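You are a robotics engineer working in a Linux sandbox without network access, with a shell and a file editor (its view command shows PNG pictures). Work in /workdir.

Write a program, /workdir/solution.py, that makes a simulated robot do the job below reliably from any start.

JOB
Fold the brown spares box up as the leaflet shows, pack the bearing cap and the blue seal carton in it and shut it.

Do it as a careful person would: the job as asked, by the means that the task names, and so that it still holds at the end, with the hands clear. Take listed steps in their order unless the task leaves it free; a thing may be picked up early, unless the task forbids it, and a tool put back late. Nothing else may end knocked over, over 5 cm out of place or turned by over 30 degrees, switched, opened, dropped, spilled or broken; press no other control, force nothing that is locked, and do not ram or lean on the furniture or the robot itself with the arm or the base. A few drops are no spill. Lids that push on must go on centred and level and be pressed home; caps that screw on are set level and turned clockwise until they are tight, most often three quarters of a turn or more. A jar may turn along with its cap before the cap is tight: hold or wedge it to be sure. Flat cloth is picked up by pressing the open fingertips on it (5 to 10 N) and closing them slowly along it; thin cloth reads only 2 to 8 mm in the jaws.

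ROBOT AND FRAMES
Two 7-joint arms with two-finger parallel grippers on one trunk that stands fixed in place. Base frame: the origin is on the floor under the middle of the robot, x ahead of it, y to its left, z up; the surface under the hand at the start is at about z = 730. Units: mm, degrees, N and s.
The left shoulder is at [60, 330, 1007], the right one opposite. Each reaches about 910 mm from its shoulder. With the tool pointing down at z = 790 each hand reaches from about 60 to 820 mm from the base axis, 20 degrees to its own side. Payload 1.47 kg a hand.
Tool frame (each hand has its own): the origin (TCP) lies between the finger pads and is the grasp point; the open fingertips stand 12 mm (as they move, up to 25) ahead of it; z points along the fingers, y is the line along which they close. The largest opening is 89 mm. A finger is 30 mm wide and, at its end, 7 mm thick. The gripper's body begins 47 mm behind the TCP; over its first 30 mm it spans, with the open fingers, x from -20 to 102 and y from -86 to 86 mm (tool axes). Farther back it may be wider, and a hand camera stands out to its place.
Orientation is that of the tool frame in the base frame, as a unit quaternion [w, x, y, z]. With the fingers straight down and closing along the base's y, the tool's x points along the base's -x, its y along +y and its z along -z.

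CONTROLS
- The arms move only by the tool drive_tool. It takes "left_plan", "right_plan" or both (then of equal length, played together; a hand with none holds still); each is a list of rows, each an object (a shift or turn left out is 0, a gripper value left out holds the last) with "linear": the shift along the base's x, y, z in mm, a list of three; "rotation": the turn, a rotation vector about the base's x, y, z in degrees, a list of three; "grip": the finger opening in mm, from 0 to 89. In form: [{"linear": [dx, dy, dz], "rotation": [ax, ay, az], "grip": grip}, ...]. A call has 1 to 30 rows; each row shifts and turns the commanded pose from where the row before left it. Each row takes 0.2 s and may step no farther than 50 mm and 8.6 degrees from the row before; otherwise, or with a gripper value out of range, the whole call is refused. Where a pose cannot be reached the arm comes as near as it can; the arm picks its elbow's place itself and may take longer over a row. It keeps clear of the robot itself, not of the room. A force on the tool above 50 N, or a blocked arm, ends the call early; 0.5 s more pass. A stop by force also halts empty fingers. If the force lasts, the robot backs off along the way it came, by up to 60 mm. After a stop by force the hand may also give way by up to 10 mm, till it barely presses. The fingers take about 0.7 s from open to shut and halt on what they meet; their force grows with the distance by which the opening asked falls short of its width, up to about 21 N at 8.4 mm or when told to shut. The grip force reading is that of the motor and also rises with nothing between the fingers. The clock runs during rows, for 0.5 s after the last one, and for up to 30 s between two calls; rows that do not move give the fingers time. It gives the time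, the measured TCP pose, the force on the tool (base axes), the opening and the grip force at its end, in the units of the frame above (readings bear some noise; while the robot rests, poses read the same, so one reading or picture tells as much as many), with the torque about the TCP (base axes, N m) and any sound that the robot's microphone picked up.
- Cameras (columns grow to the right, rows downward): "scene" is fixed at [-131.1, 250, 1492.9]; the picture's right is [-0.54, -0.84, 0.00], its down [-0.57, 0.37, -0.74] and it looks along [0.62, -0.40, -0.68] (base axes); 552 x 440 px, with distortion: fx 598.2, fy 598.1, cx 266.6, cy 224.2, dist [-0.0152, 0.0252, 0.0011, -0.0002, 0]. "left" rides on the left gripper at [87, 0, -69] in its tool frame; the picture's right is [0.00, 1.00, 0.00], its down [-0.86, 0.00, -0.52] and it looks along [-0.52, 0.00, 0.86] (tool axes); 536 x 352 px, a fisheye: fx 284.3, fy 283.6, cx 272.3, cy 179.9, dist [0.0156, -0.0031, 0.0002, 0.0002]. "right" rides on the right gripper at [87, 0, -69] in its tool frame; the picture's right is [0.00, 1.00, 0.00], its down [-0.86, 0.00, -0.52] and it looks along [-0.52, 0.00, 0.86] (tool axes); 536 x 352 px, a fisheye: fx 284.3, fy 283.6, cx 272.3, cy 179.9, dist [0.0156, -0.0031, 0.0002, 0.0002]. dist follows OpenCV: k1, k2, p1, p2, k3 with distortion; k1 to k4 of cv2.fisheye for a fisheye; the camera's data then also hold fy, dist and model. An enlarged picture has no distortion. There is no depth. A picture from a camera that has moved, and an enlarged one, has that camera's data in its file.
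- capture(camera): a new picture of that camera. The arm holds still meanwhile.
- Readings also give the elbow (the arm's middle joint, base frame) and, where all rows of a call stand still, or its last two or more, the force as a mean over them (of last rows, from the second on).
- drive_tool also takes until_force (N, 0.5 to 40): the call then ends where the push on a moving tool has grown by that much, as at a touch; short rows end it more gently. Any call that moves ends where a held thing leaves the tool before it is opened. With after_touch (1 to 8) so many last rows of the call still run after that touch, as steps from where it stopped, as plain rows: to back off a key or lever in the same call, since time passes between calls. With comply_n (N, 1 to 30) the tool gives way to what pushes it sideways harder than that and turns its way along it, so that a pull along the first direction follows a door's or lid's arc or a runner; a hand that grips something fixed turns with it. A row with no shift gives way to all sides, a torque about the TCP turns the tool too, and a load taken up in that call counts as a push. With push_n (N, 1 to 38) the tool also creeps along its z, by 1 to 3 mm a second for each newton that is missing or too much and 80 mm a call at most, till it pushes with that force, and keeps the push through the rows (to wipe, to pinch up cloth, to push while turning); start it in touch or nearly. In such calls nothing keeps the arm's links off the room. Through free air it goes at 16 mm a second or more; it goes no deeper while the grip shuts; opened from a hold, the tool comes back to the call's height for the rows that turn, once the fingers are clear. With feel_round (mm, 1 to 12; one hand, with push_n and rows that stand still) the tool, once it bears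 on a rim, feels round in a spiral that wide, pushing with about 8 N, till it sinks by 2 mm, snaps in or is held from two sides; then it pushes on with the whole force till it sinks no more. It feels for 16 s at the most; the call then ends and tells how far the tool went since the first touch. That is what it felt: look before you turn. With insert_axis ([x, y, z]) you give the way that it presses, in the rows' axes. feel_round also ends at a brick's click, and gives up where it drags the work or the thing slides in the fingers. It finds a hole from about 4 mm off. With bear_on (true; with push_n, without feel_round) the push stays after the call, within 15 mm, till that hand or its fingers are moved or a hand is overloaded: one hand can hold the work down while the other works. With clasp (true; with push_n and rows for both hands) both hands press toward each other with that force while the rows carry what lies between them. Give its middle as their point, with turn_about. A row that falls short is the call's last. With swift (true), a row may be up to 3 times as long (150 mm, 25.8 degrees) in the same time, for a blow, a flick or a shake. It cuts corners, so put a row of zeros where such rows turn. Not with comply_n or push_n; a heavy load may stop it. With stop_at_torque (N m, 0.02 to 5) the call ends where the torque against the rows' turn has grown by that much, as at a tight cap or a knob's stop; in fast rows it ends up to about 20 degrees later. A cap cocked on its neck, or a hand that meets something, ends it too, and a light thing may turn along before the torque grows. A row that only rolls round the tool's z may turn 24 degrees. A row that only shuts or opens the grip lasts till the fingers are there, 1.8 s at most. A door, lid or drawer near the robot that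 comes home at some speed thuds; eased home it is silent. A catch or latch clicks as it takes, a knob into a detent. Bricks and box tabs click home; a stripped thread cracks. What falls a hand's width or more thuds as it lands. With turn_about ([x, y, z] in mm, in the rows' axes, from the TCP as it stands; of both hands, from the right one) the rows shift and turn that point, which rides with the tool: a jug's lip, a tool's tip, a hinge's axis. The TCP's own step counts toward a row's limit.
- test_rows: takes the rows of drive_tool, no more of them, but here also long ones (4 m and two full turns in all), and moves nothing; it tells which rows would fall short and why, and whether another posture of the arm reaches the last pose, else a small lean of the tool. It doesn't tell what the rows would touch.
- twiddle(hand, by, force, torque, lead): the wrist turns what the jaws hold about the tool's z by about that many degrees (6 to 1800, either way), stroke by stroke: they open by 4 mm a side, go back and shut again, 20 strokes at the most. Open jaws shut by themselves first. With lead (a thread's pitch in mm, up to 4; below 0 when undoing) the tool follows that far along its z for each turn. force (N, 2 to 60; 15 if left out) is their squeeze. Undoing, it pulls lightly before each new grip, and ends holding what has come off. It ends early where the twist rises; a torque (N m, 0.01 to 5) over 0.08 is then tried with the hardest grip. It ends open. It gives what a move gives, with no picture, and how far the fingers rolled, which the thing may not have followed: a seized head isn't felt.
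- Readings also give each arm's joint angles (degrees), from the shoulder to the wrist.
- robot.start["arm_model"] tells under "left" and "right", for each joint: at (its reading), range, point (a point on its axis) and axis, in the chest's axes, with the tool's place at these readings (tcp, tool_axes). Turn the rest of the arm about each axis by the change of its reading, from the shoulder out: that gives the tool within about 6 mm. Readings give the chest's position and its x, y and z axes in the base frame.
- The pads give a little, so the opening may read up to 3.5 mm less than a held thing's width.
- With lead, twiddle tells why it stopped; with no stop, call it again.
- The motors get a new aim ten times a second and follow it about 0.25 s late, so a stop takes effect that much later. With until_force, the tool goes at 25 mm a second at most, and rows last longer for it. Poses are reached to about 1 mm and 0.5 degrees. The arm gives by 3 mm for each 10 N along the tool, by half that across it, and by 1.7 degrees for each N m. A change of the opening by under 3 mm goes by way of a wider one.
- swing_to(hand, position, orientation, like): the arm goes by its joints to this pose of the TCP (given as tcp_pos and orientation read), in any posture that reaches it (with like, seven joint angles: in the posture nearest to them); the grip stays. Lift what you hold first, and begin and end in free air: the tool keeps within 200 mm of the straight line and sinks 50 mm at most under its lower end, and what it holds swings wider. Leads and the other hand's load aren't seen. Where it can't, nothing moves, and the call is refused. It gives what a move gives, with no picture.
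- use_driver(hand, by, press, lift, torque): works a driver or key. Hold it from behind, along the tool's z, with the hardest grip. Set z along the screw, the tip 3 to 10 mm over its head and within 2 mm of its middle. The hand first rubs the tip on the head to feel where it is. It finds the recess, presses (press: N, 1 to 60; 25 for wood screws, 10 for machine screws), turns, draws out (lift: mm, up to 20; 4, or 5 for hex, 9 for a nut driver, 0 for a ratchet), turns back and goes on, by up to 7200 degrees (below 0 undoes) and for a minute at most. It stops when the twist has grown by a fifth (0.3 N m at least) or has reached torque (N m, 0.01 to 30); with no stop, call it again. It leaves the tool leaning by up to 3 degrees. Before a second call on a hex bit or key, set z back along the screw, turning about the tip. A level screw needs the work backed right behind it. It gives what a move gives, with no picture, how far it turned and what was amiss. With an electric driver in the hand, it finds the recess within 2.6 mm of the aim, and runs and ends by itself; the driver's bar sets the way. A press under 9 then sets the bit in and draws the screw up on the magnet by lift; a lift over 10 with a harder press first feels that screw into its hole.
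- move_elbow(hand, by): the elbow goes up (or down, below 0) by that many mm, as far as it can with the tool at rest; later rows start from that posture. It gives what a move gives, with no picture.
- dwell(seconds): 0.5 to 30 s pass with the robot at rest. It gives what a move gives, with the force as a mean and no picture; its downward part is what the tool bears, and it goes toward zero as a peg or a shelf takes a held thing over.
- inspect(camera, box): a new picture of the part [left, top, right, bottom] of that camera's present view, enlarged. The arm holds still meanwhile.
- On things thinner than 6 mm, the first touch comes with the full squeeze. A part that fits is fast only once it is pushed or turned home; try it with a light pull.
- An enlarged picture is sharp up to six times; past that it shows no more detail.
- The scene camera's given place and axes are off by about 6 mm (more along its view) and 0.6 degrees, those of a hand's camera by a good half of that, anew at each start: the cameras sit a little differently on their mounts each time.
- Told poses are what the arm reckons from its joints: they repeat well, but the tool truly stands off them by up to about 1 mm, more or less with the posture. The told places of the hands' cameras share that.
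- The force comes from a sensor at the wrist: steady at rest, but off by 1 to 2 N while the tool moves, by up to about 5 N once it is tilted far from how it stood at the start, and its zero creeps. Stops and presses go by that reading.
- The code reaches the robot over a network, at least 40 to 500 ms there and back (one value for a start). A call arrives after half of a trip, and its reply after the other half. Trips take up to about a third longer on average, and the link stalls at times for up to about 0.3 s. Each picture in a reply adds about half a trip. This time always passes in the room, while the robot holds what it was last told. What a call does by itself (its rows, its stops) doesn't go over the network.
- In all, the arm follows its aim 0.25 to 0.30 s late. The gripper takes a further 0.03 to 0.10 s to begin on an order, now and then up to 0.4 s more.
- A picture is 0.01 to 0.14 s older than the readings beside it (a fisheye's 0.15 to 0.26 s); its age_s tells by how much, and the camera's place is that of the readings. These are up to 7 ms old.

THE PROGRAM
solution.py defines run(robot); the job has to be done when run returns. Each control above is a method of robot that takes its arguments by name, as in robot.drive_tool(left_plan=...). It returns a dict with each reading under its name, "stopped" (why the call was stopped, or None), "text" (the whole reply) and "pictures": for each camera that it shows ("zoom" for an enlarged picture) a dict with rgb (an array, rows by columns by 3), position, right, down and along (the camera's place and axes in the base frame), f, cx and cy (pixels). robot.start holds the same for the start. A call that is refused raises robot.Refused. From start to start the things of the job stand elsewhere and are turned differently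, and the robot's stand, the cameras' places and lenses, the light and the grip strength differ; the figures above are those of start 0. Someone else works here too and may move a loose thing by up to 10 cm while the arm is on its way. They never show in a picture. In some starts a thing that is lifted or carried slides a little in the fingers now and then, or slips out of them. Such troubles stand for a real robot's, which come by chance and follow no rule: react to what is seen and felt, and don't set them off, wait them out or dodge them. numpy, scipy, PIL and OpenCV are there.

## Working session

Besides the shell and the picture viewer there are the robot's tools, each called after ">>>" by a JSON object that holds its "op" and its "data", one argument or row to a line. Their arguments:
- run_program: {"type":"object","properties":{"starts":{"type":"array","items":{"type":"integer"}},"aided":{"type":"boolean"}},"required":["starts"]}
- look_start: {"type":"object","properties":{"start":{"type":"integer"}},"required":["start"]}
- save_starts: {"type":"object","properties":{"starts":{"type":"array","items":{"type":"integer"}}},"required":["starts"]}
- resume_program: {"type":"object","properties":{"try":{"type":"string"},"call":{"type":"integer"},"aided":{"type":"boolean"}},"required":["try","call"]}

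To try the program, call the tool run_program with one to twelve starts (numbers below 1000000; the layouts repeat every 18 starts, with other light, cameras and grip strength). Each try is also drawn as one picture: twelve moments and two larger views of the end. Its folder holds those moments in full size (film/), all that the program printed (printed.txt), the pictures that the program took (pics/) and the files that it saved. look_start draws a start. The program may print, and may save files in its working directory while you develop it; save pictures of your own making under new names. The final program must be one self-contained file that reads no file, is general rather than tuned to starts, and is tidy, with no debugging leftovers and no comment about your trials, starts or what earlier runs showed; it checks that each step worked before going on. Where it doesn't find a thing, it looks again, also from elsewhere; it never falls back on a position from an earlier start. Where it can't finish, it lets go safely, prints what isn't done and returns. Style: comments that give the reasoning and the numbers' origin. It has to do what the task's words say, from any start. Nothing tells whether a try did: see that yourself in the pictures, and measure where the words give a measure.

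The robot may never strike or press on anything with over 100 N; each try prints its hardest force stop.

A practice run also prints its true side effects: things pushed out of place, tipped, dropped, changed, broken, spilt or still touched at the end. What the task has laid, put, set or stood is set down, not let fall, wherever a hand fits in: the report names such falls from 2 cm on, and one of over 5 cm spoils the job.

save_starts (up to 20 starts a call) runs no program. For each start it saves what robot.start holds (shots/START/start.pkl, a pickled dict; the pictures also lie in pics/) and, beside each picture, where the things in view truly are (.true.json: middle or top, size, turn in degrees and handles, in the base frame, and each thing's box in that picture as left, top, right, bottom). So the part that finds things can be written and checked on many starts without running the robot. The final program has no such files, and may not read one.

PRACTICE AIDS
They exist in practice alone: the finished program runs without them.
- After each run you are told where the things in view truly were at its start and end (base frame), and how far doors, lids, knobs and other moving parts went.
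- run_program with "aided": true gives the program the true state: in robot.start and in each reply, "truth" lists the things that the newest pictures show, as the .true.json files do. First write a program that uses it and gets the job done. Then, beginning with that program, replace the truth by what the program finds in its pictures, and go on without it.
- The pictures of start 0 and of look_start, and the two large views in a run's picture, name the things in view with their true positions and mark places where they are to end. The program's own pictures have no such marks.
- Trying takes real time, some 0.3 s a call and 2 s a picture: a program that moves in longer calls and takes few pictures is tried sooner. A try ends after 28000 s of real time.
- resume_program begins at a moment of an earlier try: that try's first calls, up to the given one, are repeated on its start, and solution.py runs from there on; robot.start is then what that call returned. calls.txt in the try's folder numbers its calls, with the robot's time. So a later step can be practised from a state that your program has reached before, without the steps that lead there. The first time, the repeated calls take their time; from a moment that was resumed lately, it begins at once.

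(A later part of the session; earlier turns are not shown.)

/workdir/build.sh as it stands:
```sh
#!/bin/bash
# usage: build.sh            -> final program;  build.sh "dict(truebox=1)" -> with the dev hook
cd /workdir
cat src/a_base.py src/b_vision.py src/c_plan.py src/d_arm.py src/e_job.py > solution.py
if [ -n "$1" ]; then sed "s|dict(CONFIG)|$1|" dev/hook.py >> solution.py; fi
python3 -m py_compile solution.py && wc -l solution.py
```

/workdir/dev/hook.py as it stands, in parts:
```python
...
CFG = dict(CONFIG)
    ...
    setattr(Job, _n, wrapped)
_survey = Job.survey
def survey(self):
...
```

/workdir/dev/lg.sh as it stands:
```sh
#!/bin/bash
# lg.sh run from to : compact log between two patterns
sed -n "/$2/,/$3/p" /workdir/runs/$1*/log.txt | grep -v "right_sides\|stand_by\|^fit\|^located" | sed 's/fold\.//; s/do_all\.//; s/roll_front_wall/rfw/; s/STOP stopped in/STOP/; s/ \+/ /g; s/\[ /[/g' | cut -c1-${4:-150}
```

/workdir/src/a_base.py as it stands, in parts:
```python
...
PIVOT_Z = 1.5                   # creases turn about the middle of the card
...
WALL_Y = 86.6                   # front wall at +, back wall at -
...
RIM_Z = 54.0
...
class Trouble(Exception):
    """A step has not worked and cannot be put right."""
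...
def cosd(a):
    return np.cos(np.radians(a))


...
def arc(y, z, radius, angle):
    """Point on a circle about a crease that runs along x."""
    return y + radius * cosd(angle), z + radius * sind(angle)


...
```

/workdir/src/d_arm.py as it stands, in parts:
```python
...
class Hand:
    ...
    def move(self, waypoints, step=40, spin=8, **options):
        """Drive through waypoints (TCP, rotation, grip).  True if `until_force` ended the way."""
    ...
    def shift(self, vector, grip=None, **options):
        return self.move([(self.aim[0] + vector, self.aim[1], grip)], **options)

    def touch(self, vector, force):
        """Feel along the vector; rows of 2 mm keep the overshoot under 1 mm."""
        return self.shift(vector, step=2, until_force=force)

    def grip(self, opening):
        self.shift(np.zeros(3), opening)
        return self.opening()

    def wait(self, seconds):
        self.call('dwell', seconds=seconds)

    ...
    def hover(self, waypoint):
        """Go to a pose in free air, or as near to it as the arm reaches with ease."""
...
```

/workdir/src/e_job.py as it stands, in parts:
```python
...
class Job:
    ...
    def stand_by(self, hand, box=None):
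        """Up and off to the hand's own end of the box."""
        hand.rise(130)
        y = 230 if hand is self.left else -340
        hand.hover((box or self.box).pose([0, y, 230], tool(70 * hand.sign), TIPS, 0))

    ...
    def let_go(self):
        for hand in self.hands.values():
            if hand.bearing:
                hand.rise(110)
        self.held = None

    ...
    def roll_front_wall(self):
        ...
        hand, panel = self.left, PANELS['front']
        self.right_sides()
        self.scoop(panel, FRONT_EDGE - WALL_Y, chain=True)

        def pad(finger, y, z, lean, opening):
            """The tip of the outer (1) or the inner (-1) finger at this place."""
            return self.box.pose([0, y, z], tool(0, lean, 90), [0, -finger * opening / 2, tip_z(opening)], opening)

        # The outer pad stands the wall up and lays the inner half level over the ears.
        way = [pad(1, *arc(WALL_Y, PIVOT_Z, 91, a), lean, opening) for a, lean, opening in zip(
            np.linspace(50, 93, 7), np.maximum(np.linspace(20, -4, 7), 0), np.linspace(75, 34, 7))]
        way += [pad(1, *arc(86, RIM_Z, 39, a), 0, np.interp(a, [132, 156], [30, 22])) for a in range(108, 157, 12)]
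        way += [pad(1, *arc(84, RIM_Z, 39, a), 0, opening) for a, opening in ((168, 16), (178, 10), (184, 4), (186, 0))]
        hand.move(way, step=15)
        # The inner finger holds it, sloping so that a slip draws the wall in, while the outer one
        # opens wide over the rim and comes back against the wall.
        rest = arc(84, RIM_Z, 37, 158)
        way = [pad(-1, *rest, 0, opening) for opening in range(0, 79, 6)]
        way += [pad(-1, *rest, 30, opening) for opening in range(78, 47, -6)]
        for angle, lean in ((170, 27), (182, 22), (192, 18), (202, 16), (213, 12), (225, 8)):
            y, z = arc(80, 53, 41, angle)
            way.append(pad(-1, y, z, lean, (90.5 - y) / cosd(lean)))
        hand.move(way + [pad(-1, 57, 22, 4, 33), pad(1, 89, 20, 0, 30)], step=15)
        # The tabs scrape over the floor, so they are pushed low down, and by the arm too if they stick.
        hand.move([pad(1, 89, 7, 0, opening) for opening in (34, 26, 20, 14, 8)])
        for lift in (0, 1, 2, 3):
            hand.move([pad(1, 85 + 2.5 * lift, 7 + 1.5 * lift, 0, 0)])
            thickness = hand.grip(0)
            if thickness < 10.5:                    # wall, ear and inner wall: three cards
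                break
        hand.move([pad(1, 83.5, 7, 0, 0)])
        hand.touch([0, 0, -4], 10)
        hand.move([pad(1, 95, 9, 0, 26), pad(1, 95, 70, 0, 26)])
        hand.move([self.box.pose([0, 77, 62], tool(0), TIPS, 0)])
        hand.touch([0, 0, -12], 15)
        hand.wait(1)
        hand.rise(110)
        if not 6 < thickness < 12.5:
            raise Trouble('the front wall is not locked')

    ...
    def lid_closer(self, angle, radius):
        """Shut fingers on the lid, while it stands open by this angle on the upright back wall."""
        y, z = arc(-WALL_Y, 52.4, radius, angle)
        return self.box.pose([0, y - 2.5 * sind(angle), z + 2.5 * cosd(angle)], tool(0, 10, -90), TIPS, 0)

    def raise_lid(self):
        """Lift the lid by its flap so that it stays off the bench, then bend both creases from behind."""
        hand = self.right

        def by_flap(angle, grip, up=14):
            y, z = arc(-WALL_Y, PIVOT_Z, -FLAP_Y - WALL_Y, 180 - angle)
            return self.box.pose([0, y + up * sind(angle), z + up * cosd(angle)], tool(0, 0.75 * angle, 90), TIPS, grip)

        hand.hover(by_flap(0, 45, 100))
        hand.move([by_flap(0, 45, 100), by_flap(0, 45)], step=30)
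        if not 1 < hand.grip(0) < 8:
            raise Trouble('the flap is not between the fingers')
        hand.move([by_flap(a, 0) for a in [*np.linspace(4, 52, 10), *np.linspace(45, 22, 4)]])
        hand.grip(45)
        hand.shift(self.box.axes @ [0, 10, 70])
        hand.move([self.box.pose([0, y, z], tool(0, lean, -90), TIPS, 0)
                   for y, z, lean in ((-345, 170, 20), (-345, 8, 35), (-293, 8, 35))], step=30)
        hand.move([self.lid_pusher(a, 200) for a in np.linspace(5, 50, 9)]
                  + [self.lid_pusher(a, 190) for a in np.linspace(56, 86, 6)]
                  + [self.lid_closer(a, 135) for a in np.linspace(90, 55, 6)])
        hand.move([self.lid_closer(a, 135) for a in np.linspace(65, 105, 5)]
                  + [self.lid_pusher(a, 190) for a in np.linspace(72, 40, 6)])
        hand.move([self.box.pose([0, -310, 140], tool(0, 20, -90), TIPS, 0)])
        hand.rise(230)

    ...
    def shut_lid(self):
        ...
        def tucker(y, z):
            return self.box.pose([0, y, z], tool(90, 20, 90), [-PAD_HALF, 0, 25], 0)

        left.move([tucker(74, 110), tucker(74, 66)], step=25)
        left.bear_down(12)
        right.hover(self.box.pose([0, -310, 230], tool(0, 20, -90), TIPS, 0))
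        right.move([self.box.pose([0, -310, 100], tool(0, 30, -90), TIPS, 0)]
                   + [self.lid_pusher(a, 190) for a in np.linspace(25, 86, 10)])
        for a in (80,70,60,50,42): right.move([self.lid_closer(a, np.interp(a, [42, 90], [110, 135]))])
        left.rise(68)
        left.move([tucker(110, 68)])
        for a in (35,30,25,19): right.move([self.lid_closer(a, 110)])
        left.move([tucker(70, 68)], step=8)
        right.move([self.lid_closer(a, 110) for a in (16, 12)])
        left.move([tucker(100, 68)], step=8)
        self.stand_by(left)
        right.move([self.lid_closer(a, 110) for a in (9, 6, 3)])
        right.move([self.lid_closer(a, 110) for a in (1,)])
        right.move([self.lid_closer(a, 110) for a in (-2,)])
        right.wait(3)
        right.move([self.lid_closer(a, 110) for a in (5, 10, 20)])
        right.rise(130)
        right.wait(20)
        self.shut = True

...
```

```bash
cd /workdir
dev/lg.sh 044 "===== .*wing', -1" "===== .*back" 130 | head -36
python3 - <<'E'
p='/workdir/src/e_job.py'; s=open(p).read()
old=s[s.index("        # The outer pad stands the wall up and lays"):s.index("        # The tabs scrape over the floor")]
new='''        # The outer pad bends both outer creases and lets them spring back: the inner wall then
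        # stands upright, 123 mm from the middle.
        way = [pad(1, *arc(WALL_Y, PIVOT_Z, 91, a), lean, opening) for a, lean, opening in zip(
            np.linspace(50, 93, 7), np.maximum(np.linspace(20, -4, 7), 0), np.linspace(75, 34, 7))]
        way += [pad(1, *arc(86, RIM_Z, 39, a), 0, opening) for a, opening in (
            (108, 30), (120, 30), (132, 30), (144, 26), (156, 26), (166, 24))]
        hand.move(way, step=15)
        hand.move(way[::-1][1:-2] + [pad(1, 150, 120, 15, 60), pad(1, 156, 120, 15, 0)], step=25)
        # Shut fingers take it 30 mm from the fold, where they cannot slip off its edge.
        way = [pad(-1, y, z, lean, 0) for y, z, lean in (
            (156, 70, 15), (130, 70, 15), (117, 75, 12), (104, 78, 9), (90, 78, 6), (77, 75, 3), (66, 70, 0), (61, 65, 0))]
        hand.move(way[:2], step=15)
        hand.move(way[2:5], step=15)
        hand.move(way[5:], step=15)
        # The inner finger stays on it while the outer one opens over the rim and backs the wall.
        way = [pad(-1, 61, 65, 0, opening) for opening in range(6, 55, 6)]
        way += [pad(-1, 61, 65, 30, opening) for opening in (54, 48, 42, 36)]
        hand.move(way, step=15)
        way = []
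        for angle, radius, lean in ((170, 27, 27), (182, 31, 22), (192, 35, 18), (202, 38, 16), (213, 40, 12), (225, 41, 8)):
            y, z = arc(80, 53, radius, angle)
            way.append(pad(-1, y, z, lean, (90.5 - y) / cosd(lean)))
        hand.move(way[:3], step=15)
        hand.move(way[3:] + [pad(-1, 57, 22, 4, 33), pad(1, 89, 20, 0, 30)], step=15)
'''
s=s.replace(old,new)
s=s.replace("""        hand.move([pad(1, 83.5, 7, 0, 0)])
        hand.touch([0, 0, -4], 10)
""","")
s=s.replace("""        hand.hover(by_flap(0, 45, 100))
        hand.move([by_flap(0, 45, 100), by_flap(0, 45)], step=30)
""","""        hand.hover(by_flap(0, 80, 100))
        hand.move([by_flap(0, 80, 100), by_flap(0, 80)], step=30)
""").replace("""        hand.grip(45)
        hand.shift(self.box.axes @ [0, 10, 70])""","""        hand.grip(70)
        hand.shift(self.box.axes @ [0, 10, 70])""")
s=s.replace("""        for a in (80,70,60,50,42): right.move([self.lid_closer(a, np.interp(a, [42, 90], [110, 135]))])
""","""        right.move([self.lid_closer(a, np.interp(a, [42, 90], [110, 135])) for a in (80, 70, 60, 54)])
        for a in (48,42):
            if right.move([self.lid_closer(a, np.interp(a, [42, 90], [110, 135]))], until_force=8): raise Trouble('jam')
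""")
s=s.replace("""        right.wait(3)
        right.move([self.lid_closer(a, 110) for a in (5, 10, 20)])""","""        right.wait(3)
        right.move([self.lid_closer(a, 110) for a in (-4,)])
        right.wait(3)
        right.move([self.lid_closer(a, 110) for a in (2,)])
        right.move([self.lid_closer(a, 110) for a in (5, 10, 20)])""")
open(p,'w').write(s)
p='/workdir/dev/hook.py'; s=open(p).read()
s=s.replace("_survey = Job.survey","""_pack = Job.pack_all
def pack_all(self):
    if not CFG.get('nopack'): return _pack(self)
    self.let_go(); self.stand_by(self.right)
Job.pack_all = pack_all
_survey = Job.survey""")
open(p,'w').write(s)
E
./build.sh "dict(truebox=1,trueitems=1,resume=[('041_start16',98,dict(stop='flap')),('044_start13',172,dict(bends=dict(wing=(162,.5)))),('041_start13',137,dict(bends=dict(wing=(162,3),flap=(135,.5))))])"
```

```text
===== ('make_ready', ('wing', -1), 20) call 188 [503. -132.7 8.7] Ls=90 Rs=89 LF=90 RF=90 LB=87 RB=85 fw=90 wt=80 iw=99 Lw=75 fl=7
189 363s locate.hover r [-1.2 -289.5 149.9] F [0.2 -0.1 -0.2] g0.0 o [-2 1 29] | | [-0.2 -0.1 0.9]
192 366s scoop.hover r [-97.9 -246.9 113.2] F [0.2 0.1 0.1] g75.1 o [-2 1 29] | | [0. 0. 0.]
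193 367s fold_panel.scoop r [-96.5 -246.2 11.2] F [-0.3 -0.6 0.3] g75.1 o [-2 2 29] | | [0. 0. 0.]
194 369s scoop.touch r [-97.5 -246.5 6.1] F [0.1 -0. 1.1] g75.1 o [-2 1 29] | | [0. 0. 0.] T
195 370s fold_panel.scoop r [-111.5 -247.5 7.2] F [-0.1 -0.1 0.5] g75.1 o [-2 2 29] | | [0. 0. 0.]
196 372s scoop.touch r [-111.5 -247. 3.4] F [0.2 0.1 0.7] g75.1 o [-2 1 29] | | [0. 0. 0.] T
197 373s scoop.touch r [-111.3 -247.1 3.3] F [-0. -0.1 0.4] g75.1 o [-2 2 29] | | [0. 0. 0.] T
198 374s fold_panel.scoop r [-111.3 -247.1 3.3] F [-0.1 0. 0.4] g75.1 o [-2 1 29] | | [0. 0. 0.]
199 376s scoop.touch r [-101.8 -246.7 5.4] F [-0.7 0.1 4.7] g76.0 o [-2 1 28] | | [0. 0. 0.] T
200 376s fold_panel.scoop r [-98.8 -246.8 5.1] F [-9.3 -0.8 15.6] g78.9 o [-2 1 28] | | [0. 0. 0.]
201 381s fold_panel.scoop r [-88.2 -242.2 33.4] F [0.6 0.6 -0.2] g75.1 o [-2 1 28] | | [0. 0. 0.]
202 383s fold_panel.scoop r [-108.6 -247. 31.7] F [-0.2 -0.5 0.1] g75.1 o [-2 1 28] | | [0. 0. 0.]
203 384s fold_panel.scoop r [-108.4 -246.7 5.6] F [0. 0.1 0.6] g75.1 o [-2 2 29] | | [0. 0. 0.]
204 385s scoop.touch r [-108.7 -247.6 3.9] F [0.3 -0.1 0.7] g75.1 o [-2 1 29] | | [-0.2 0. 0.1] T
205 386s scoop.touch r [-108.6 -247.4 3.8] F [-0.2 -0.4 0.2] g75.1 o [-2 1 29] | | [-0.2 0. 0.1] T
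206 387s fold_panel.scoop r [-108.7 -247.4 3.8] F [-0.2 -0.5 0.4] g75.1 o [-2 1 28] | | [-0.2 0. 0.1]
207 389s scoop.touch r [-103.1 -246.5 4.5] F [-0.1 -0.4 0.8] g75.1 o [-2 1 28] | | [-0.2 0. 0.1] T
208 390s fold_panel.scoop r [-96.6 -247.6 5.1] F [-6. -0.8 10. ] g77.2 o [-2 1 29] | | [-0.2 0. 0.1]
209 395s fold_panel.scoop r [-88.4 -242.7 33.4] F [0.3 0.4 0.1] g75.1 o [-2 1 28] | | [-0.2 0. 0.1]
210 396s fold_panel.scoop r [-108.5 -247.1 32.2] F [0.6 0. 0.6] g75.1 o [-2 1 28] | | [-0.2 0. 0.1]
211 397s fold_panel.scoop r [-108.9 -247.3 6.5] F [0.3 -0. 0.4] g75.1 o [-2 1 29] | | [-0.2 0. 0.1]
212 399s scoop.touch r [-109.7 -247. 3.5] F [0.1 -0. 0.4] g75.1 o [-2 1 28] | | [-0.2 0. 0.1] T
213 400s scoop.touch r [-103.4 -246.9 3.5] F [-0.8 -0.4 1. ] g75.7 o [-2 1 28] | | [-0.2 0. 0.1] T
214 402s fold_panel.scoop r [-102. -246.7 2.3] F [-11.7 -0.2 7.6] g77.2 o [-2 1 28] | | [-0.2 0. 0.1]
215 403s fold_panel.scoop r [-101.4 -246.8 5.6] F [0.6 -0.3 0.5] g85.7 o [-1 1 28] | | [-0.4 -0.1 -0.4] STOP row 3 (right hand): t
216 408s fold_panel.scoop r [-92.9 -242.8 34. ] F [-4.9 -0.4 -2.7] g76.3 o [0 0 27] | iw=98 Rw=34 | [-0. -0.1 -0.9]
217 412s fold_panel r [-51.5 -244.5 22.8] F [-1.9 0.4 3.2] g24.8 o [1 0 27] | Rw=144 | [-0. -0.4 -1.1]
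219 416s fold_panel r [-105.9 -243.9 32.4] F [0.3 0.4 0.4] g24.5 o [1 1 28] | Rw=76 | [-0. -0.4 -1.1]
220 416s fold_panel r [-113.3 -243.8 33.1] F [0.7 0.2 0. ] g24.8 o [1 0 27] | Rw=73 | [-0. -0.4 -1.1]
221 418s fold_panel.rise r [-113.8 -244.2 110.3] F [0.3 0.6 0.4] g24.5 o [1 1 28] | Rw=72 | [-0. -0.4 -1.1]
===== ('make_ready', 'back', 36) call 221 [503.2 -132.6 7.8] Ls=90 Rs=89 LF=90 RF=90 LB=87 RB=85 fw=90 wt=80 iw=98 Lw=75 Rw=72 fl=
1372 solution.py
```

>>> {"op": "resume_program", "data": {
  "try": "041_start16",
  "call": 98,
  "aided": true
}}

```text
start 16: the program ran to its end; ended at 492 s after 139 calls; force stops 0; side effects: none; picture: runs/045_start16/film.png
truly, at the start (base frame, mm): brown spares box middle [520.0, -34.0, 731.0], turned 175.0 degrees; bearing cap middle [403.0, 305.0, 742.0], turned -150.0 degrees; brown spares box inside top [519.0, -36.0, 733.0], turned 175.0 degrees; blue seal carton middle [596.0, 217.0, 741.0], turned 127.0 degrees; brown spares box right back ear middle [384.0, -135.0, 731.0], turned to 0.0 degrees (shut 90.0, open 0.0); brown spares box back wall middle [510.0, -146.0, 731.0], turned to -0.0 degrees (shut 90.0, open 0.0); brown spares box right side middle [393.0, -23.0, 731.0], turned to 0.0 degrees (shut 90.0, open 0.0); brown spares box right lid wing middle [384.0, -246.0, 731.0], turned to 0.0 degrees (shut 90.0, open 0.0); brown spares box lid middle [501.0, -253.0, 731.0], turned to 0.0 degrees (shut 90.0, open 0.0); brown spares box left back ear middle [637.0, -157.0, 731.0], turned to 0.0 degrees (shut 90.0, open 0.0); brown spares box right front ear middle [403.0, 89.0, 731.0], turned to -0.0 degrees (shut 90.0, open 0.0); brown spares box front wall middle [529.0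, 78.0, 731.0], turned to -0.0 degrees (shut 90.0, open 0.0); brown spares box left side middle [646.0, -45.0, 731.0], turned to 0.0 degrees (shut 90.0, open 0.0); brown spares box left lid wing middle [617.0, -266.0, 731.0], turned to 0.0 degrees (shut 90.0, open 0.0); brown spares box wall top middle [532.0, 106.0, 731.0], turned to -0.0 degrees (shut 90.0, open 0.0); brown spares box lid flap middle [492.0, -355.0, 731.0], turned to 0.0 degrees (shut 90.0, open 0.0)
truly, at the end (base frame, mm): brown spares box middle [506.0, -33.0, 731.0], turned 176.0 degrees; bearing cap middle [403.0, 305.0, 742.0], turned -150.0 degrees; brown spares box inside top [506.0, -35.0, 733.0], turned 176.0 degrees; blue seal carton middle [596.0, 217.0, 741.0], turned 127.0 degrees; brown spares box inner wall middle [515.0, 97.0, 778.0], turned to 33.9 degrees (shut 90.0, open 0.0); brown spares box wall top middle [516.0, 102.0, 751.0], turned to 52.7 degrees (shut 90.0, open 0.0); brown spares box front wall middle [514.0, 77.0, 740.0], turned to 18.5 degrees (shut 90.0, open 0.0); brown spares box left back ear middle [576.0, -122.0, 760.0], turned to 88.8 degrees (shut 90.0, open 0.0); brown spares box right back ear middle [427.0, -113.0, 758.0], turned to 86.1 degrees (shut 90.0, open 0.0); brown spares box left front ear middle [587.0, 46.0, 760.0], turned to 87.3 degrees (shut 90.0, open 0.0); brown spares box right front ear middle [439.0, 57.0, 758.0], turned to 84.9 degrees (shut 90.0, open 0.0); brown spares box left side middle [610.0, -41.0, 757.0], turned to 83.3 degrees (shut 90.0, open 0.0); brown spares box right side middle [404.0, -26.0, 757.0], turned to 88.1 degrees (shut 90.0, open 0.0); brown spares box back wall middle [498.0, -145.0, 732.0], turned to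 0.0 degrees (shut 90.0, open 0.0); brown spares box lid middle [491.0, -252.0, 732.0], turned to -0.0 degrees (shut 90.0, open 0.0); brown spares box left lid wing middle [607.0, -264.0, 732.0], turned to 0.1 degrees (shut 90.0, open 0.0)
truly, parts that move: brown spares box right back ear turns from 90 (shut) to 0 (open) degrees: 0 at the start, 0 to 86.4 on the way, 86.1 at the end; brown spares box back wall turns from 90 (shut) to 0 (open) degrees: -0 at the start, -0 to 0.2 on the way, 0 at the end; brown spares box right side turns from 90 (shut) to 0 (open) degrees: 0 at the start, 0 to 90.2 on the way, 88.1 at the end; brown spares box right lid wing turns from 90 (shut) to 0 (open) degrees: 0 at the start, 0 to 0 on the way, 0 at the end; brown spares box lid turns from 90 (shut) to 0 (open) degrees: 0 at the start, -0.2 to 0 on the way, -0 at the end; brown spares box left back ear turns from 90 (shut) to 0 (open) degrees: 0 at the start, 0 to 89.1 on the way, 88.8 at the end; brown spares box right front ear turns from 90 (shut) to 0 (open) degrees: -0 at the start, -0 to 101.1 on the way, 84.9 at the end; brown spares box front wall turns from 90 (shut) to 0 (open) degrees: -0 at the start, -0 to 91 on the way, 18.5 at the end
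Trying again: the front wall is not locked
Trying again: the panel is not under the finger
Not finished: the panel did not come up.  Folded: [('side', -1), ('side', 1), ('ears', -1), ('ears', 1)]; packed: []; the lid is not shut.
```

>>> {"op": "resume_program", "data": {
  "try": "041_start13",
  "call": 137,
  "aided": true
}}

```text
start 13: the program ran to its end; ended at 477 s after 119 calls; force stops 0; side effects: none; picture: runs/046_start13/film.png
truly, at the start (base frame, mm): brown spares box middle [508.0, -164.0, 731.0], turned -171.0 degrees; bearing cap middle [677.0, 141.0, 742.0], turned -42.0 degrees; brown spares box inside top [509.0, -165.0, 733.0], turned -171.0 degrees; blue seal carton middle [515.0, 129.0, 741.0], turned 132.0 degrees; brown spares box lid middle [541.0, -380.0, 731.0], turned to 0.0 degrees (shut 90.0, open 0.0); brown spares box back wall middle [525.0, -275.0, 731.0], turned to -0.0 degrees (shut 90.0, open 0.0); brown spares box left lid wing middle [657.0, -366.0, 731.0], turned to 0.0 degrees (shut 90.0, open 0.0); brown spares box right lid wing middle [426.0, -401.0, 731.0], turned to 0.0 degrees (shut 90.0, open 0.0); brown spares box left back ear middle [651.0, -255.0, 731.0], turned to 0.0 degrees (shut 90.0, open 0.0); brown spares box lid flap middle [557.0, -482.0, 731.0], turned to 0.0 degrees (shut 90.0, open 0.0); brown spares box right back ear middle [400.0, -293.0, 731.0], turned to 0.0 degrees (shut 90.0, open 0.0); brown spares box left side middle [634.0, -144.0, 731.0], turned to 0.0 degrees (shut 90.0, open 0.0); brown spares box right side middle [383.0, -183.0, 731.0], turned to 0.0 degrees (shut 90.0, open 0.0); brown spares box inner wall middle [483.0, 4.0, 731.0], turned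 to -0.0 degrees (shut 90.0, open 0.0); brown spares box wall top middle [487.0, -24.0, 731.0], turned to -0.0 degrees (shut 90.0, open 0.0); brown spares box front wall middle [491.0, -52.0, 731.0], turned to -0.0 degrees (shut 90.0, open 0.0)
truly, at the end (base frame, mm): brown spares box middle [495.0, -121.0, 732.0], turned -171.0 degrees; bearing cap middle [677.0, 141.0, 742.0], turned -42.0 degrees; brown spares box inside top [495.0, -123.0, 733.0], turned -171.0 degrees; blue seal carton middle [515.0, 129.0, 741.0], turned 132.0 degrees; brown spares box lid flap middle [541.0, -425.0, 751.0], turned to 70.2 degrees (shut 90.0, open 0.0); brown spares box back wall middle [511.0, -232.0, 732.0], turned to -0.0 degrees (shut 90.0, open 0.0); brown spares box right back ear middle [435.0, -217.0, 757.0], turned to 84.9 degrees (shut 90.0, open 0.0); brown spares box left back ear middle [580.0, -194.0, 757.0], turned to 86.6 degrees (shut 90.0, open 0.0); brown spares box lid middle [527.0, -338.0, 731.0], turned to 0.0 degrees (shut 90.0, open 0.0); brown spares box right lid wing middle [412.0, -359.0, 732.0], turned to 0.4 degrees (shut 90.0, open 0.0); brown spares box left lid wing middle [643.0, -324.0, 732.0], turned to 0.6 degrees (shut 90.0, open 0.0); brown spares box right side middle [394.0, -136.0, 757.0], turned to 89.3 degrees (shut 90.0, open 0.0); brown spares box left side middle [595.0, -106.0, 757.0], turned to 89.6 degrees (shut 90.0, open 0.0); brown spares box wall top middle [482.0, -39.0, 783.0], turned to 80.6 degrees (shut 90.0, open 0.0); brown spares box inner wall middle [483.0, -42.0, 759.0], turned to 98.5 degrees (shut 90.0, open 0.0); brown spares box front wall middle [482.0, -35.0, 757.0], turned to 89.5 degrees (shut 90.0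, open 0.0)
truly, parts that move: brown spares box lid turns from 90 (shut) to 0 (open) degrees: 0 at the start, -0.2 to 0.2 on the way, 0 at the end; brown spares box back wall turns from 90 (shut) to 0 (open) degrees: -0 at the start, -0.2 to 0.2 on the way, -0 at the end; brown spares box left lid wing turns from 90 (shut) to 0 (open) degrees: 0 at the start, 0 to 0.6 on the way, 0.6 at the end; brown spares box right lid wing turns from 90 (shut) to 0 (open) degrees: 0 at the start, 0 to 0.4 on the way, 0.4 at the end; brown spares box left back ear turns from 90 (shut) to 0 (open) degrees: 0 at the start, 0 to 86.8 on the way, 86.6 at the end; brown spares box lid flap turns from 90 (shut) to 0 (open) degrees: 0 at the start, 0 to 132.8 on the way, 70.2 at the end; brown spares box right back ear turns from 90 (shut) to 0 (open) degrees: 0 at the start, 0 to 85.1 on the way, 84.9 at the end; brown spares box left side turns from 90 (shut) to 0 (open) degrees: 0 at the start, 0 to 90.1 on the way, 89.6 at the end
Trying again: the panel slid off the finger
Trying again: the panel did not come up
Not finished: the panel did not come up.  Folded: [('side', 1), ('side', -1), ('ears', -1), ('ears', 1), 'front']; packed: []; the lid is not shut.
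```

>>> {"op": "resume_program", "data": {
  "try": "044_start13",
  "call": 172,
  "aided": true
}}

```text
start 13: the program ran to its end; ended at 538 s after 118 calls; force stops 0; side effects: spares box lid is still touched; picture: runs/047_start13/film.png
truly, at the start (base frame, mm): brown spares box middle [508.0, -164.0, 731.0], turned -171.0 degrees; bearing cap middle [677.0, 141.0, 742.0], turned -42.0 degrees; brown spares box inside top [509.0, -165.0, 733.0], turned -171.0 degrees; blue seal carton middle [515.0, 129.0, 741.0], turned 132.0 degrees; brown spares box lid middle [541.0, -380.0, 731.0], turned to 0.0 degrees (shut 90.0, open 0.0); brown spares box back wall middle [525.0, -275.0, 731.0], turned to -0.0 degrees (shut 90.0, open 0.0); brown spares box left lid wing middle [657.0, -366.0, 731.0], turned to 0.0 degrees (shut 90.0, open 0.0); brown spares box right lid wing middle [426.0, -401.0, 731.0], turned to 0.0 degrees (shut 90.0, open 0.0); brown spares box left back ear middle [651.0, -255.0, 731.0], turned to 0.0 degrees (shut 90.0, open 0.0); brown spares box lid flap middle [557.0, -482.0, 731.0], turned to 0.0 degrees (shut 90.0, open 0.0); brown spares box right back ear middle [400.0, -293.0, 731.0], turned to 0.0 degrees (shut 90.0, open 0.0); brown spares box left side middle [634.0, -144.0, 731.0], turned to 0.0 degrees (shut 90.0, open 0.0); brown spares box right side middle [383.0, -183.0, 731.0], turned to 0.0 degrees (shut 90.0, open 0.0); brown spares box inner wall middle [483.0, 4.0, 731.0], turned to -0.0 degrees (shut 90.0, open 0.0); brown spares box wall top middle [487.0, -24.0, 731.0], turned to -0.0 degrees (shut 90.0, open 0.0); brown spares box front wall middle [491.0, -52.0, 731.0], turned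 to -0.0 degrees (shut 90.0, open 0.0)
truly, at the end (base frame, mm): brown spares box middle [496.0, -122.0, 731.0], turned -171.0 degrees; bearing cap middle [462.0, -134.0, 745.0], turned 99.0 degrees; brown spares box inside top [496.0, -123.0, 733.0], turned -171.0 degrees; blue seal carton middle [525.0, -127.0, 744.0], turned -170.0 degrees; brown spares box lid middle [501.0, -154.0, 845.0], turned to 40.1 degrees (shut 90.0, open 0.0); brown spares box lid flap middle [490.0, -85.0, 894.0], turned to 85.4 degrees (shut 90.0, open 0.0); brown spares box wall top middle [482.0, -39.0, 783.0], turned to 80.7 degrees (shut 90.0, open 0.0); brown spares box left lid wing middle [600.0, -121.0, 835.0], turned to 72.2 degrees (shut 90.0, open 0.0); brown spares box right lid wing middle [397.0, -154.0, 835.0], turned to 74.5 degrees (shut 90.0, open 0.0); brown spares box inner wall middle [483.0, -43.0, 759.0], turned to 98.4 degrees (shut 90.0, open 0.0); brown spares box front wall middle [482.0, -36.0, 757.0], turned to 89.5 degrees (shut 90.0, open 0.0); brown spares box back wall middle [510.0, -207.0, 757.0], turned to 90.5 degrees (shut 90.0, open 0.0); brown spares box left back ear middle [581.0, -192.0, 757.0], turned to 90.3 degrees (shut 90.0, open 0.0); brown spares box right back ear middle [437.0, -215.0, 757.0], turned to 90.1 degrees (shut 90.0, open 0.0); brown spares box left side middle [596.0, -105.0, 757.0], turned to 89.4 degrees (shut 90.0, open 0.0); brown spares box right side middle [395.0, -138.0, 757.0], turned to 89.2 degrees (shut 90.0, open 0.0)
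truly, parts that move: brown spares box lid turns from 90 (shut) to 0 (open) degrees: 0 at the start, -1.1 to 40.4 on the way, 40.1 at the end; brown spares box back wall turns from 90 (shut) to 0 (open) degrees: -0 at the start, -0.2 to 90.5 on the way, 90.5 at the end; brown spares box left lid wing turns from 90 (shut) to 0 (open) degrees: 0 at the start, 0 to 157.7 on the way, 72.2 at the end; brown spares box right lid wing turns from 90 (shut) to 0 (open) degrees: 0 at the start, 0 to 156.7 on the way, 74.5 at the end; brown spares box left back ear turns from 90 (shut) to 0 (open) degrees: 0 at the start, 0 to 91.4 on the way, 90.3 at the end; brown spares box lid flap turns from 90 (shut) to 0 (open) degrees: 0 at the start, 0 to 159.4 on the way, 85.4 at the end; brown spares box right back ear turns from 90 (shut) to 0 (open) degrees: 0 at the start, 0 to 91.3 on the way, 90.1 at the end; brown spares box left side turns from 90 (shut) to 0 (open) degrees: 0 at the start, 0 to 90.1 on the way, 89.4 at the end
Not finished: jam.  Folded: [('side', 1), ('side', -1), ('ears', -1), ('ears', 1), 'front', 'flap', ('wing', 1), ('wing', -1), 'back']; packed: ['bearing cap', 'seal carton']; the lid is not shut.
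```

```bash
cd /workdir && dev/lg.sh 045 "fold.roll" PRINT 130| head -22; echo; grep "=====" runs/047*/log.txt | cut -c1-40,100-; dev/lg.sh 047 "shut_lid.hover" END 130; grep "fold_panel\|PRINT" runs/046*/log.txt | sed -n '5,12p' | cut -c1-140
```

```text
136 297s rfw l [1.9 36.4 68.6] F [-4.1 6.1 10. ] g24.4 o [-1 -1 28] | Ls=84 LF=97 RF=97 fw=91 wt=56 iw=13 | [-0.7 0.7 0.4]
137 300s rfw l [0.5 155.9 119.5] F [0.1 0.2 0.2] g0.0 o [-2 -1 28] | Ls=83 LF=90 RF=87 fw=47 wt=26 iw=2 | [-0.7 0.7 0.4]
138 302s rfw l [-0.1 129.8 69.1] F [-0.1 0.8 0.1] g0.0 o [-1 1 28] | fw=56 wt=27 | [-0.7 0.7 0.4]
139 304s rfw l [0.2 90.5 77.4] F [-0.6 1.3 0.7] g0.0 o [-2 0 29] | RF=89 fw=82 wt=30 | [-0.7 0.7 0.4]
140 306s rfw l [1.2 63.2 65.7] F [-0.8 4.9 3.7] g0.0 o [-1 0 29] | Ls=84 Rs=87 LF=97 RF=101 fw=91 wt=56 iw=9 | [-0.7 0.7 0.4]
141 310s rfw l [1.2 77.3 57.2] F [1.4 2.7 3.3] g36.4 o [-2 0 29] | LF=95 RF=91 fw=90 wt=50 iw=7 | [-0.7 0.7 0.4]
142 311s rfw l [1.5 66.1 43.2] F [-0.2 -0.4 7.6] g50.8 o [-2 1 29] | Ls=86 Rs=88 LF=98 wt=70 iw=10 | [-0.7 0.7 0.4]
143 313s rfw l [2.3 69.1 29.7] F [0.5 -2.2 11.2] g44.5 o [-1 1 29] | Ls=91 Rs=90 LF=93 RF=90 wt=99 iw=20 | [-0.7 0.7 0.4]
144 315s rfw l [2.5 71.6 16. ] F [3.3 -13.7 7.9] g43.2 o [-1 1 28] | LF=90 fw=89 wt=97 iw=62 | [-0.7 0.4 0.4]
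145 316s rfw l [2.5 71.8 16.1] F [2.1 -13.1 9.3] g43.6 o [-1 1 28] | | [-0.7 0.2 0.4]
146 317s rfw.grip l [2.4 72. 16.1] F [2.2 -12.9 8.9] g43.6 o [-1 2 28] | | [-0.6 0. 0.3]
147 318s rfw l [1.7 73.5 16.2] F [2.8 -14.8 6.6] g43.6 o [-1 3 28] | | [0.2 -1.2 0.1]
148 319s rfw.grip l [1.7 73.7 16.2] F [3. -15.2 6.1] g43.6 o [-1 3 28] | | [0.3 -1.4 0.1]
149 320s rfw l [1.1 75.2 17.4] F [2.9 -16.5 4.8] g42.8 o [-2 5 28] | | [0.4 -2.8 0.1]
150 321s rfw.grip l [1.1 75.3 17.5] F [3. -16.3 4.7] g42.8 o [-1 5 28] | | [0.5 -3. 0.1]
151 322s rfw l [0.6 76.8 19.7] F [2.7 -17.6 6.9] g41.6 o [-1 6 27] | | [0.7 -3.8 0. ]
152 323s rfw.grip l [0.6 76.9 19.9] F [1.9 -17.2 6.7] g42.0 o [-1 6 27] | | [0.7 -3.8 0. ]
153 325s rfw l [-0.7 82.8 54.9] F [0.3 -0.1 1.9] g26.4 o [-4 3 29] | Ls=84 Rs=88 RF=87 fw=46 wt=72 iw=42 | [1.5 -4.3 -0.3] STOP ro
154 326s rfw l [-0.3 83.6 68.8] F [-0.1 0.2 0.1] g26.4 o [-3 3 29] | Ls=83 LF=89 fw=47 wt=58 iw=35 | [1.5 -4.3 -0.3]
155 327s rfw l [0.2 80.4 62.4] F [-1.9 3.3 5.3] g12.3 o [-3 3 28] | fw=52 wt=67 iw=36 | [1.5 -4.3 -0.3]
156 329s rfw.touch l [0. 82.4 53.9] F [-5.5 6.8 12.2] g11.6 o [-3 3 28] | Ls=87 LF=92 fw=45 wt=82 iw=35 | [1.5 -4.3 -0.3]
157 331s rfw.wait l [0. 82. 53.8] F [-4.9 6.2 11.9] g11.6 o [-3 3 28] | RF=88 fw=46 | [1.5 -4.3 -0.3]

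===== ('make_ready', ('wing', 1), 19) ca=85 fw=90 wt=80 iw=99 fl=78
===== ('make_ready', ('wing', -1), 20) c=85 fw=90 wt=80 iw=99 Lw=74 fl=78
===== ('make_ready', 'back', 36) call 20w=90 wt=80 iw=99 Lw=74 Rw=75 fl=78
===== ('pack_all', (), ()) call 228 [ 50=81 iw=98 bw=37 lid=12 Lw=74 Rw=75 fl=85
===== ('shut_lid', (), ()) call 275 [ 49t=81 iw=98 bw=34 lid=11 Lw=74 Rw=75 fl=85
284 528s shut_lid.hover r [0.2 -310.5 231. ] F [0.5 0.8 -0.1] g0.0 o [0 1 11] | | [-0.2 0.2 0.2]
285 532s shut_lid r [0.1 -100.9 191.8] F [-0.2 -0.3 -0.2] g0.0 o [0 2 11] | LB=89 RB=88 bw=75 lid=20 | [-0.2 0.2 0.2]
286 534s shut_lid r [1. -20.9 148.7] F [0.1 -0.3 0.9] g0.0 o [0 2 12] | LB=90 RB=90 bw=90 lid=36 | [-0.2 0.2 0.2]
287 535s shut_lid r [0.7 -14.6 140.6] F [-0.8 -2.2 5. ] g0.0 o [0 3 12] | lid=40 Lw=73 | [-0.2 0.2 0.2]
288 536s shut_lid r [0.7 -14.7 140.7] F [-0.3 -2.1 2.7] g0.0 o [0 3 12] | Ls=89 LB=91 RB=91 Lw=72 Rw=74 | [-0.4 0.3 0. ] T
PRINT Not finished: jam. Folded: [('side', 1), ('side', -1), ('ears', -1), ('ears', 1), 'front', 'flap', ('wing', 1), ('wing', -1)
289 537s get_clear.rise l [-2.9 89.9 66.1] F [-0.2 1.1 0.8] g0.0 o [1 0 1] | | [-0.4 -2.2 -0.3]
290 538s get_clear.rise l [-2.9 90.9 129.3] F [-0.4 1.5 0.5] g0.0 o [0 0 0] | LB=90 RB=90 | [-0.5 -2.1 -0.3]
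END Ls=89 Rs=89 LF=90 RF=90 LB=90 RB=90 fw=90 wt=81 iw=98 bw=90 lid=40 Lw=72 Rw=74 fl=85
168 324s fold.fold_panel r [ 0.8 -261.5 29. ] F [-0.2 -3.6 1.5] g26.0 o [-1 2 28] | fl=133 | [ 0.4 -1. -0.2]
170 327s fold.fold_panel r [ 1.5 -308.2 32.1] F [ 0.1 0.3 -0.2] g25.2 o [-1 3 28] | fl=70 | [ 0.4 -1. -0.2]
171 328s fold.fold_panel r [ 1.2 -315.7 32. ] F [1. 0.5 0.1] g25.2 o [-1 2 28] | | [ 0.4 -1. -0.2]
172 330s fold_panel.rise r [ 1.4 -315.9 110.2] F [ 0.8 0.3 -0.3] g25.2 o [-1 2 28] | | [ 0.4 -1. -0.2]
PRINT Trying again: the panel slid off the finger
187 352s fold_panel.scoop r [ 3.1 -300.9 11.2] F [ 0.4 0. -0.1] g75.1 o [ 0 -1 28] | | [0. 0. 0.]
189 355s fold_panel.scoop r [ 3. -315.7 4.1] F [0. 0. 0.1] g75.1 o [ 0 -1 29] | | [0. 0. 0.]
192 360s fold_panel.scoop r [ 3.9 -294.5 3.5] F [ 1.1 -1.2 2.8] g75.7 o [ 0 -1 29] | | [-0.1 -0.1 0. ]
```

```bash
cd /workdir && dev/lg.sh 045 "scoop.hover" "fold.roll" 120| head -32; grep -h "right_sides" runs/045*/log.txt | head -6 | cut -c1-130;  grep -h "=====" runs/045*/log.txt | head -1
```

```text
109 235s scoop.hover l [3.1 148.8 114. ] F [-0.4 -0.1 0. ] g74.4 o [-2 0 29] | | [0. 0. 0.]
110 237s rfw.scoop l [3.1 148.8 12.8] F [-0. 0.1 -0.1] g74.4 o [-2 0 29] | | [0. 0. 0.]
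111 239s scoop.touch l [3.5 148.1 6.2] F [-0.1 0.1 0.5] g74.4 o [-2 0 29] | | [0. 0. 0.] T
112 240s rfw.scoop l [2.1 165.8 6.9] F [-0.5 -0.4 0.1] g74.4 o [-1 0 29] | | [0. 0. 0.]
113 242s scoop.touch l [2.3 165.3 3.5] F [-0.2 -0. 0. ] g74.4 o [-2 0 29] | | [0. 0. 0.] T
114 243s scoop.touch l [2.6 164.7 3.7] F [-0. 0.3 0.1] g74.4 o [-2 0 29] | | [0. 0. 0.] T
115 244s rfw.scoop l [2.6 164.7 3.7] F [-0.2 0.3 0.1] g74.4 o [-2 0 29] | | [0. 0. 0.]
116 247s scoop.touch l [2.6 156.8 4.9] F [-0.1 -0.1 0.8] g74.8 o [-2 0 29] | | [0. 0. 0.] T
117 248s rfw.scoop l [4.6 151.9 5.9] F [-1.1 4.3 7. ] g76.8 o [-2 0 29] | | [0. 0. 0.]
118 254s rfw.scoop l [-2.6 135. 51.3] F [-0.1 0.3 -0.2] g74.4 o [-1 1 29] | | [0. 0. 0.]
119 257s rfw.scoop l [-0.8 119.8 66.6] F [-0. 0.4 0. ] g74.4 o [-1 0 29] | | [0. 0. 0.]
120 259s rfw.scoop l [4.6 163.9 32.4] F [-0.2 0.1 0.1] g74.4 o [-1 1 29] | | [-0.2 -0. 0. ]
121 260s rfw.scoop l [3.8 163.2 6.1] F [-0.2 -0.1 -0.1] g74.4 o [-2 0 29] | | [-0.2 -0. 0. ]
122 261s scoop.touch l [3.4 162.9 3.8] F [-0.1 -0. 0.2] g74.4 o [-2 0 29] | | [-0.2 -0. 0. ] T
123 263s scoop.touch l [3.7 162.6 3.5] F [-0.2 -0.1 -0.1] g74.4 o [-1 0 29] | | [-0.2 -0. 0. ] T
124 264s rfw.scoop l [3.7 162.6 3.5] F [-0.1 -0. -0.1] g74.4 o [-1 0 29] | | [-0.2 -0. 0. ]
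125 266s scoop.touch l [4.8 156.6 5.6] F [1.2 -0.6 2.1] g74.8 o [-2 1 29] | | [-0.2 -0. 0. ] T
126 267s rfw.scoop l [4.3 152.2 5.8] F [0.7 4.7 6.9] g76.8 o [-2 0 29] | | [-0.2 -0. 0. ]
127 274s rfw.scoop l [-3.2 134.6 50.7] F [0.2 0.6 0.2] g74.4 o [-1 1 29] | | [-0.2 -0. 0. ]
128 276s rfw.scoop l [-1.9 119.6 65.9] F [-0.1 0.6 0.1] g74.4 o [-2 0 29] | | [-0.2 -0. 0. ]
129 278s rfw.scoop l [2.5 162.8 30.6] F [-0.4 0.2 0. ] g74.4 o [-1 1 29] | | [-0.2 -0. 0. ]
130 279s rfw.scoop l [2.5 163.2 5.6] F [-0.2 0.2 0.1] g74.4 o [-1 1 29] | | [-0.2 -0. 0. ]
131 280s scoop.touch l [3.2 163.6 3.3] F [-0.2 0.2 -0.1] g74.4 o [-1 1 29] | | [-0.2 -0. 0. ] T
132 282s scoop.touch l [2.7 157.9 3.5] F [0.6 1.2 -0.4] g74.8 o [-1 1 29] | | [-0.2 -0. 0. ] T
133 284s rfw.scoop l [2.6 156.2 3. ] F [-2.3 8.5 2.6] g76.8 o [-1 1 28] | | [-0.2 -0. 0. ]
134 290s rfw.scoop l [-0.7 141.6 53.7] F [-0.9 8.4 1.8] g76.8 o [-1 1 29] | fw=14 wt=14 iw=13 | [-0.7 0.7 0.4]
135 293s rfw.scoop l [-0.3 122.8 67.6] F [0.1 4.2 0.9] g75.7 o [-2 0 29] | fw=30 wt=13 iw=12 | [-0.7 0.7 0.4]
136 297s rfw l [1.9 36.4 68.6] F [-4.1 6.1 10. ] g24.4 o [-1 -1 28] | Ls=84 LF=97 RF=97 fw=91 wt=56 iw=13 | [-0.7 0.7 0.
178 369s scoop.hover l [3.4 149.1 118.4] F [-0.1 -0. 0.1] g75.7 o [-1 2 28] | | [-0. 0.1 -0. ]
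179 371s rfw.scoop l [4.5 149.2 19.4] F [1.4 1.3 3.4] g77.2 o [-1 2 28] | Ls=84 Rs=89 LF=85 RF=85 fw=11 wt=89 iw=50 | [-
180 373s scoop.touch l [4.4 149. 9.5] F [1.5 1.4 3.7] g77.6 o [-1 2 28] | Ls=83 Rs=88 fw=2 wt=96 iw=54 | [-0. 0.1 -0. ]
PRINT Trying again: the panel is not under the finger
103 223s roll_front_wall.right_sides l [148.3 59.1 39.2] F [-0.1 -0.3 -0.1] g0.0 o [ 0 0 26] | | [0. 0. 0.]
104 225s roll_front_wall.right_sides l [133. 59.6 38.5] F [-0.3 -0. 0.1] g0.0 o [-1 1 27] | Ls=84 | [0. 0. 0.]
105 226s roll_front_wall.right_sides l [140. 59.5 100.1] F [-0.1 0.1 -0.5] g0.0 o [-1 1 27] | Ls=83 | [0. 0. 0.]
106 230s roll_front_wall.right_sides l [-146.3 59.9 38.3] F [-0.2 -0. -0.3] g0.0 o [-2 1 29] | | [0. 0. 0.]
107 232s roll_front_wall.right_sides l [-132.4 59.5 38.1] F [-0.1 -0.1 0.1] g0.0 o [-2 0 29] | Rs=88 | [0. 0. 0.]
108 233s roll_front_wall.right_sides l [-139.7 59.5 101. ] F [-0.2 0.2 0. ] g0.0 o [-2 0 29] | | [0. 0. 0.]
===== ('make_ready', 'front', 25) call 98 [518. -31.8 -4.5] Ls=75 Rs=84 LF=90 RF=87 LB=89 RB=86
```

```bash
cd /workdir && for s in 3 9 13 16; do grep -h "fold.fold_panel\|fold_panel.wait" runs/041_start$s/log.txt | head -8 | sed -n '1,3p;5,7p' | sed 's/ \+/ /g; s/fold\.//; s/o \[[^]]*\]//' | cut -c1-120; grep -h "===== .*'front'" runs/041_start$s/log.txt | head -1 | cut -c1-60;  grep -h "right_sides" runs/041_start$s/log.txt | sed -n 6p | sed 's/.*| L/L/' | cut -c1-50; done
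```

```text
47 81s fold_panel r [ 53.7 -44.8 27.4] F [ 3.5 0.5 14.7] g25.6  | Ls=142 LF=-13 LB=-13 | [1.7 0.4 0.9]
48 84s fold_panel.wait r [ 51.9 -44.9 24.9] F [ 2.7 0.4 11.4] g25.6  | Ls=147 LF=-28 LB=-28 | [1.7 0.4 0.9]
49 87s fold_panel r [104.3 -45.8 42.7] F [ 0.2 0.2 -0.3] g24.8  | Ls=83 LF=-11 LB=-11 | [1.7 0.4 0.9]
65 113s fold_panel r [-46.7 -45.5 23.9] F [-10.1 -2.4 22.4] g27.2  | Ls=82 Rs=147 LF=-11 RF=-26 LB=-11 RB=-26 | [-4.4 -0
66 117s fold_panel.wait r [-45. -45.7 19.9] F [-2.5 -0. 8.4] g25.6  | Ls=82 Rs=154 LF=-11 RF=-58 LB=-11 RB=-58 | [-4.4 -
67 119s fold_panel r [-102.9 -46.1 43.7] F [0.4 0.5 0.4] g25.2  | Ls=82 Rs=87 LF=-11 RF=-28 LB=-11 RB=-28 | [-4.4 -0.2 -
===== ('make_ready', 'front', 59) call 102 [ 455.8 -119.4 18
Ls=83 Rs=88 LF=88 RF=85 LB=87 RB=85 | [0. 0. 0.]
46 89s fold_panel r [ 52.3 -44.9 26.6] F [ 3.5 -2.7 15. ] g26.7  | Ls=142 LF=-14 LB=-14 | [2.4 0.4 1.3]
47 93s fold_panel.wait r [ 50.4 -45.1 24. ] F [ 2.5 -1.9 12. ] g26.4  | Ls=147 LF=-28 LB=-28 | [2.4 0.4 1.3]
48 96s fold_panel r [103.3 -45.6 41.8] F [-0.2 -0.1 0.7] g25.5  | Ls=83 LF=-11 LB=-11 | [2.4 0.4 1.3]
81 162s fold_panel r [-46.7 -44.8 23.5] F [-6.8 -0.8 16. ] g27.3  | Ls=83 Rs=149 LF=-11 RF=-33 LB=-11 RB=-33 | [-3.5 0.6
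82 166s fold_panel.wait r [-45.6 -45. 20.8] F [-2.5 -0.5 8.6] g26.1  | Ls=83 Rs=154 LF=-11 RF=-55 LB=-11 RB=-55 | [-3.6 
83 168s fold_panel r [-103.6 -45.4 42.5] F [0.1 0.4 0.5] g25.2  | Ls=83 Rs=88 LF=-11 RF=-26 LB=-11 RB=-26 | [-3.6 0.7 -1
===== ('make_ready', 'front', 65) call 117 [458. -1.3 13.9]
Ls=84 Rs=88 LF=88 RF=86 LB=87 RB=87 | [0. 0. 0.]
46 84s fold_panel r [ 53. -45.1 27. ] F [ 2.9 0.1 14. ] g25.2  | Ls=141 LF=-12 LB=-12 | [2.7 0.5 1. ]
47 88s fold_panel.wait r [ 51. -45. 24.6] F [ 2. -0.5 12. ] g25.2  | Ls=146 LF=-26 LB=-26 | [2.7 0.5 1. ]
48 90s fold_panel r [103.1 -45.2 41.5] F [-0.1 -0.2 0.2] g24.5  | Ls=82 LF=-10 LB=-10 | [2.7 0.5 1. ]
70 129s fold_panel r [-49. -45.8 24. ] F [-9.2 -1.3 21.8] g27.5  | Ls=82 Rs=147 LF=-10 RF=-25 LB=-10 RB=-25 | [-2.6 -0.2
71 133s fold_panel.wait r [-47.7 -45.9 20.3] F [-2.5 -0.1 9. ] g26.0  | Ls=82 Rs=154 LF=-10 RF=-54 LB=-10 RB=-54 | [-2.6
72 135s fold_panel r [-105.9 -46.4 42.4] F [ 0. 0.1 -0.1] g25.7  | Ls=82 Rs=86 LF=-10 RF=-25 LB=-10 RB=-25 | [-2.6 -0.2 
===== ('make_ready', 'front', 43) call 106 [ 506.2 -160.3 8.
Ls=83 Rs=87 LF=87 RF=87 LB=87 RB=85 | [-0.2 0.2 0.
46 92s fold_panel r [-46.9 -45.5 24. ] F [-7.8 -3.6 14.6] g26.8  | Rs=149 RF=-33 RB=-33 | [-2.9 0. -1.1]
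47 96s fold_panel.wait r [-45.9 -45.7 21. ] F [-3.7 -1.4 7.6] g25.6  | Rs=154 RF=-55 RB=-54 | [-3. 0. -1.1]
48 99s fold_panel r [-103.5 -46.5 43.1] F [ 0. -0.5 0.4] g24.4  | Rs=88 RF=-26 RB=-26 | [-3. 0. -1.1]
62 126s fold_panel r [ 52.7 -45.2 26.9] F [ 3.5 -1.1 14.4] g26.8  | Ls=141 Rs=84 LF=-12 RF=-26 LB=-12 RB=-26 | [ 3.4 -0.
63 130s fold_panel.wait r [ 50.7 -45.3 24.2] F [ 2.3 -0.6 11.5] g26.8  | Ls=146 Rs=84 LF=-27 RF=-26 LB=-27 RB=-26 | [ 3.
64 133s fold_panel r [102.8 -45.4 41.9] F [ 0.2 0.9 -0.5] g25.6  | Ls=83 Rs=84 LF=-10 RF=-26 LB=-10 RB=-26 | [3.4 0.1 1.
===== ('make_ready', 'front', 25) call 98 [518. -31.8 -4.5]
Ls=83 Rs=88 LF=90 RF=87 LB=89 RB=86 | [0. 0. 0.]
```

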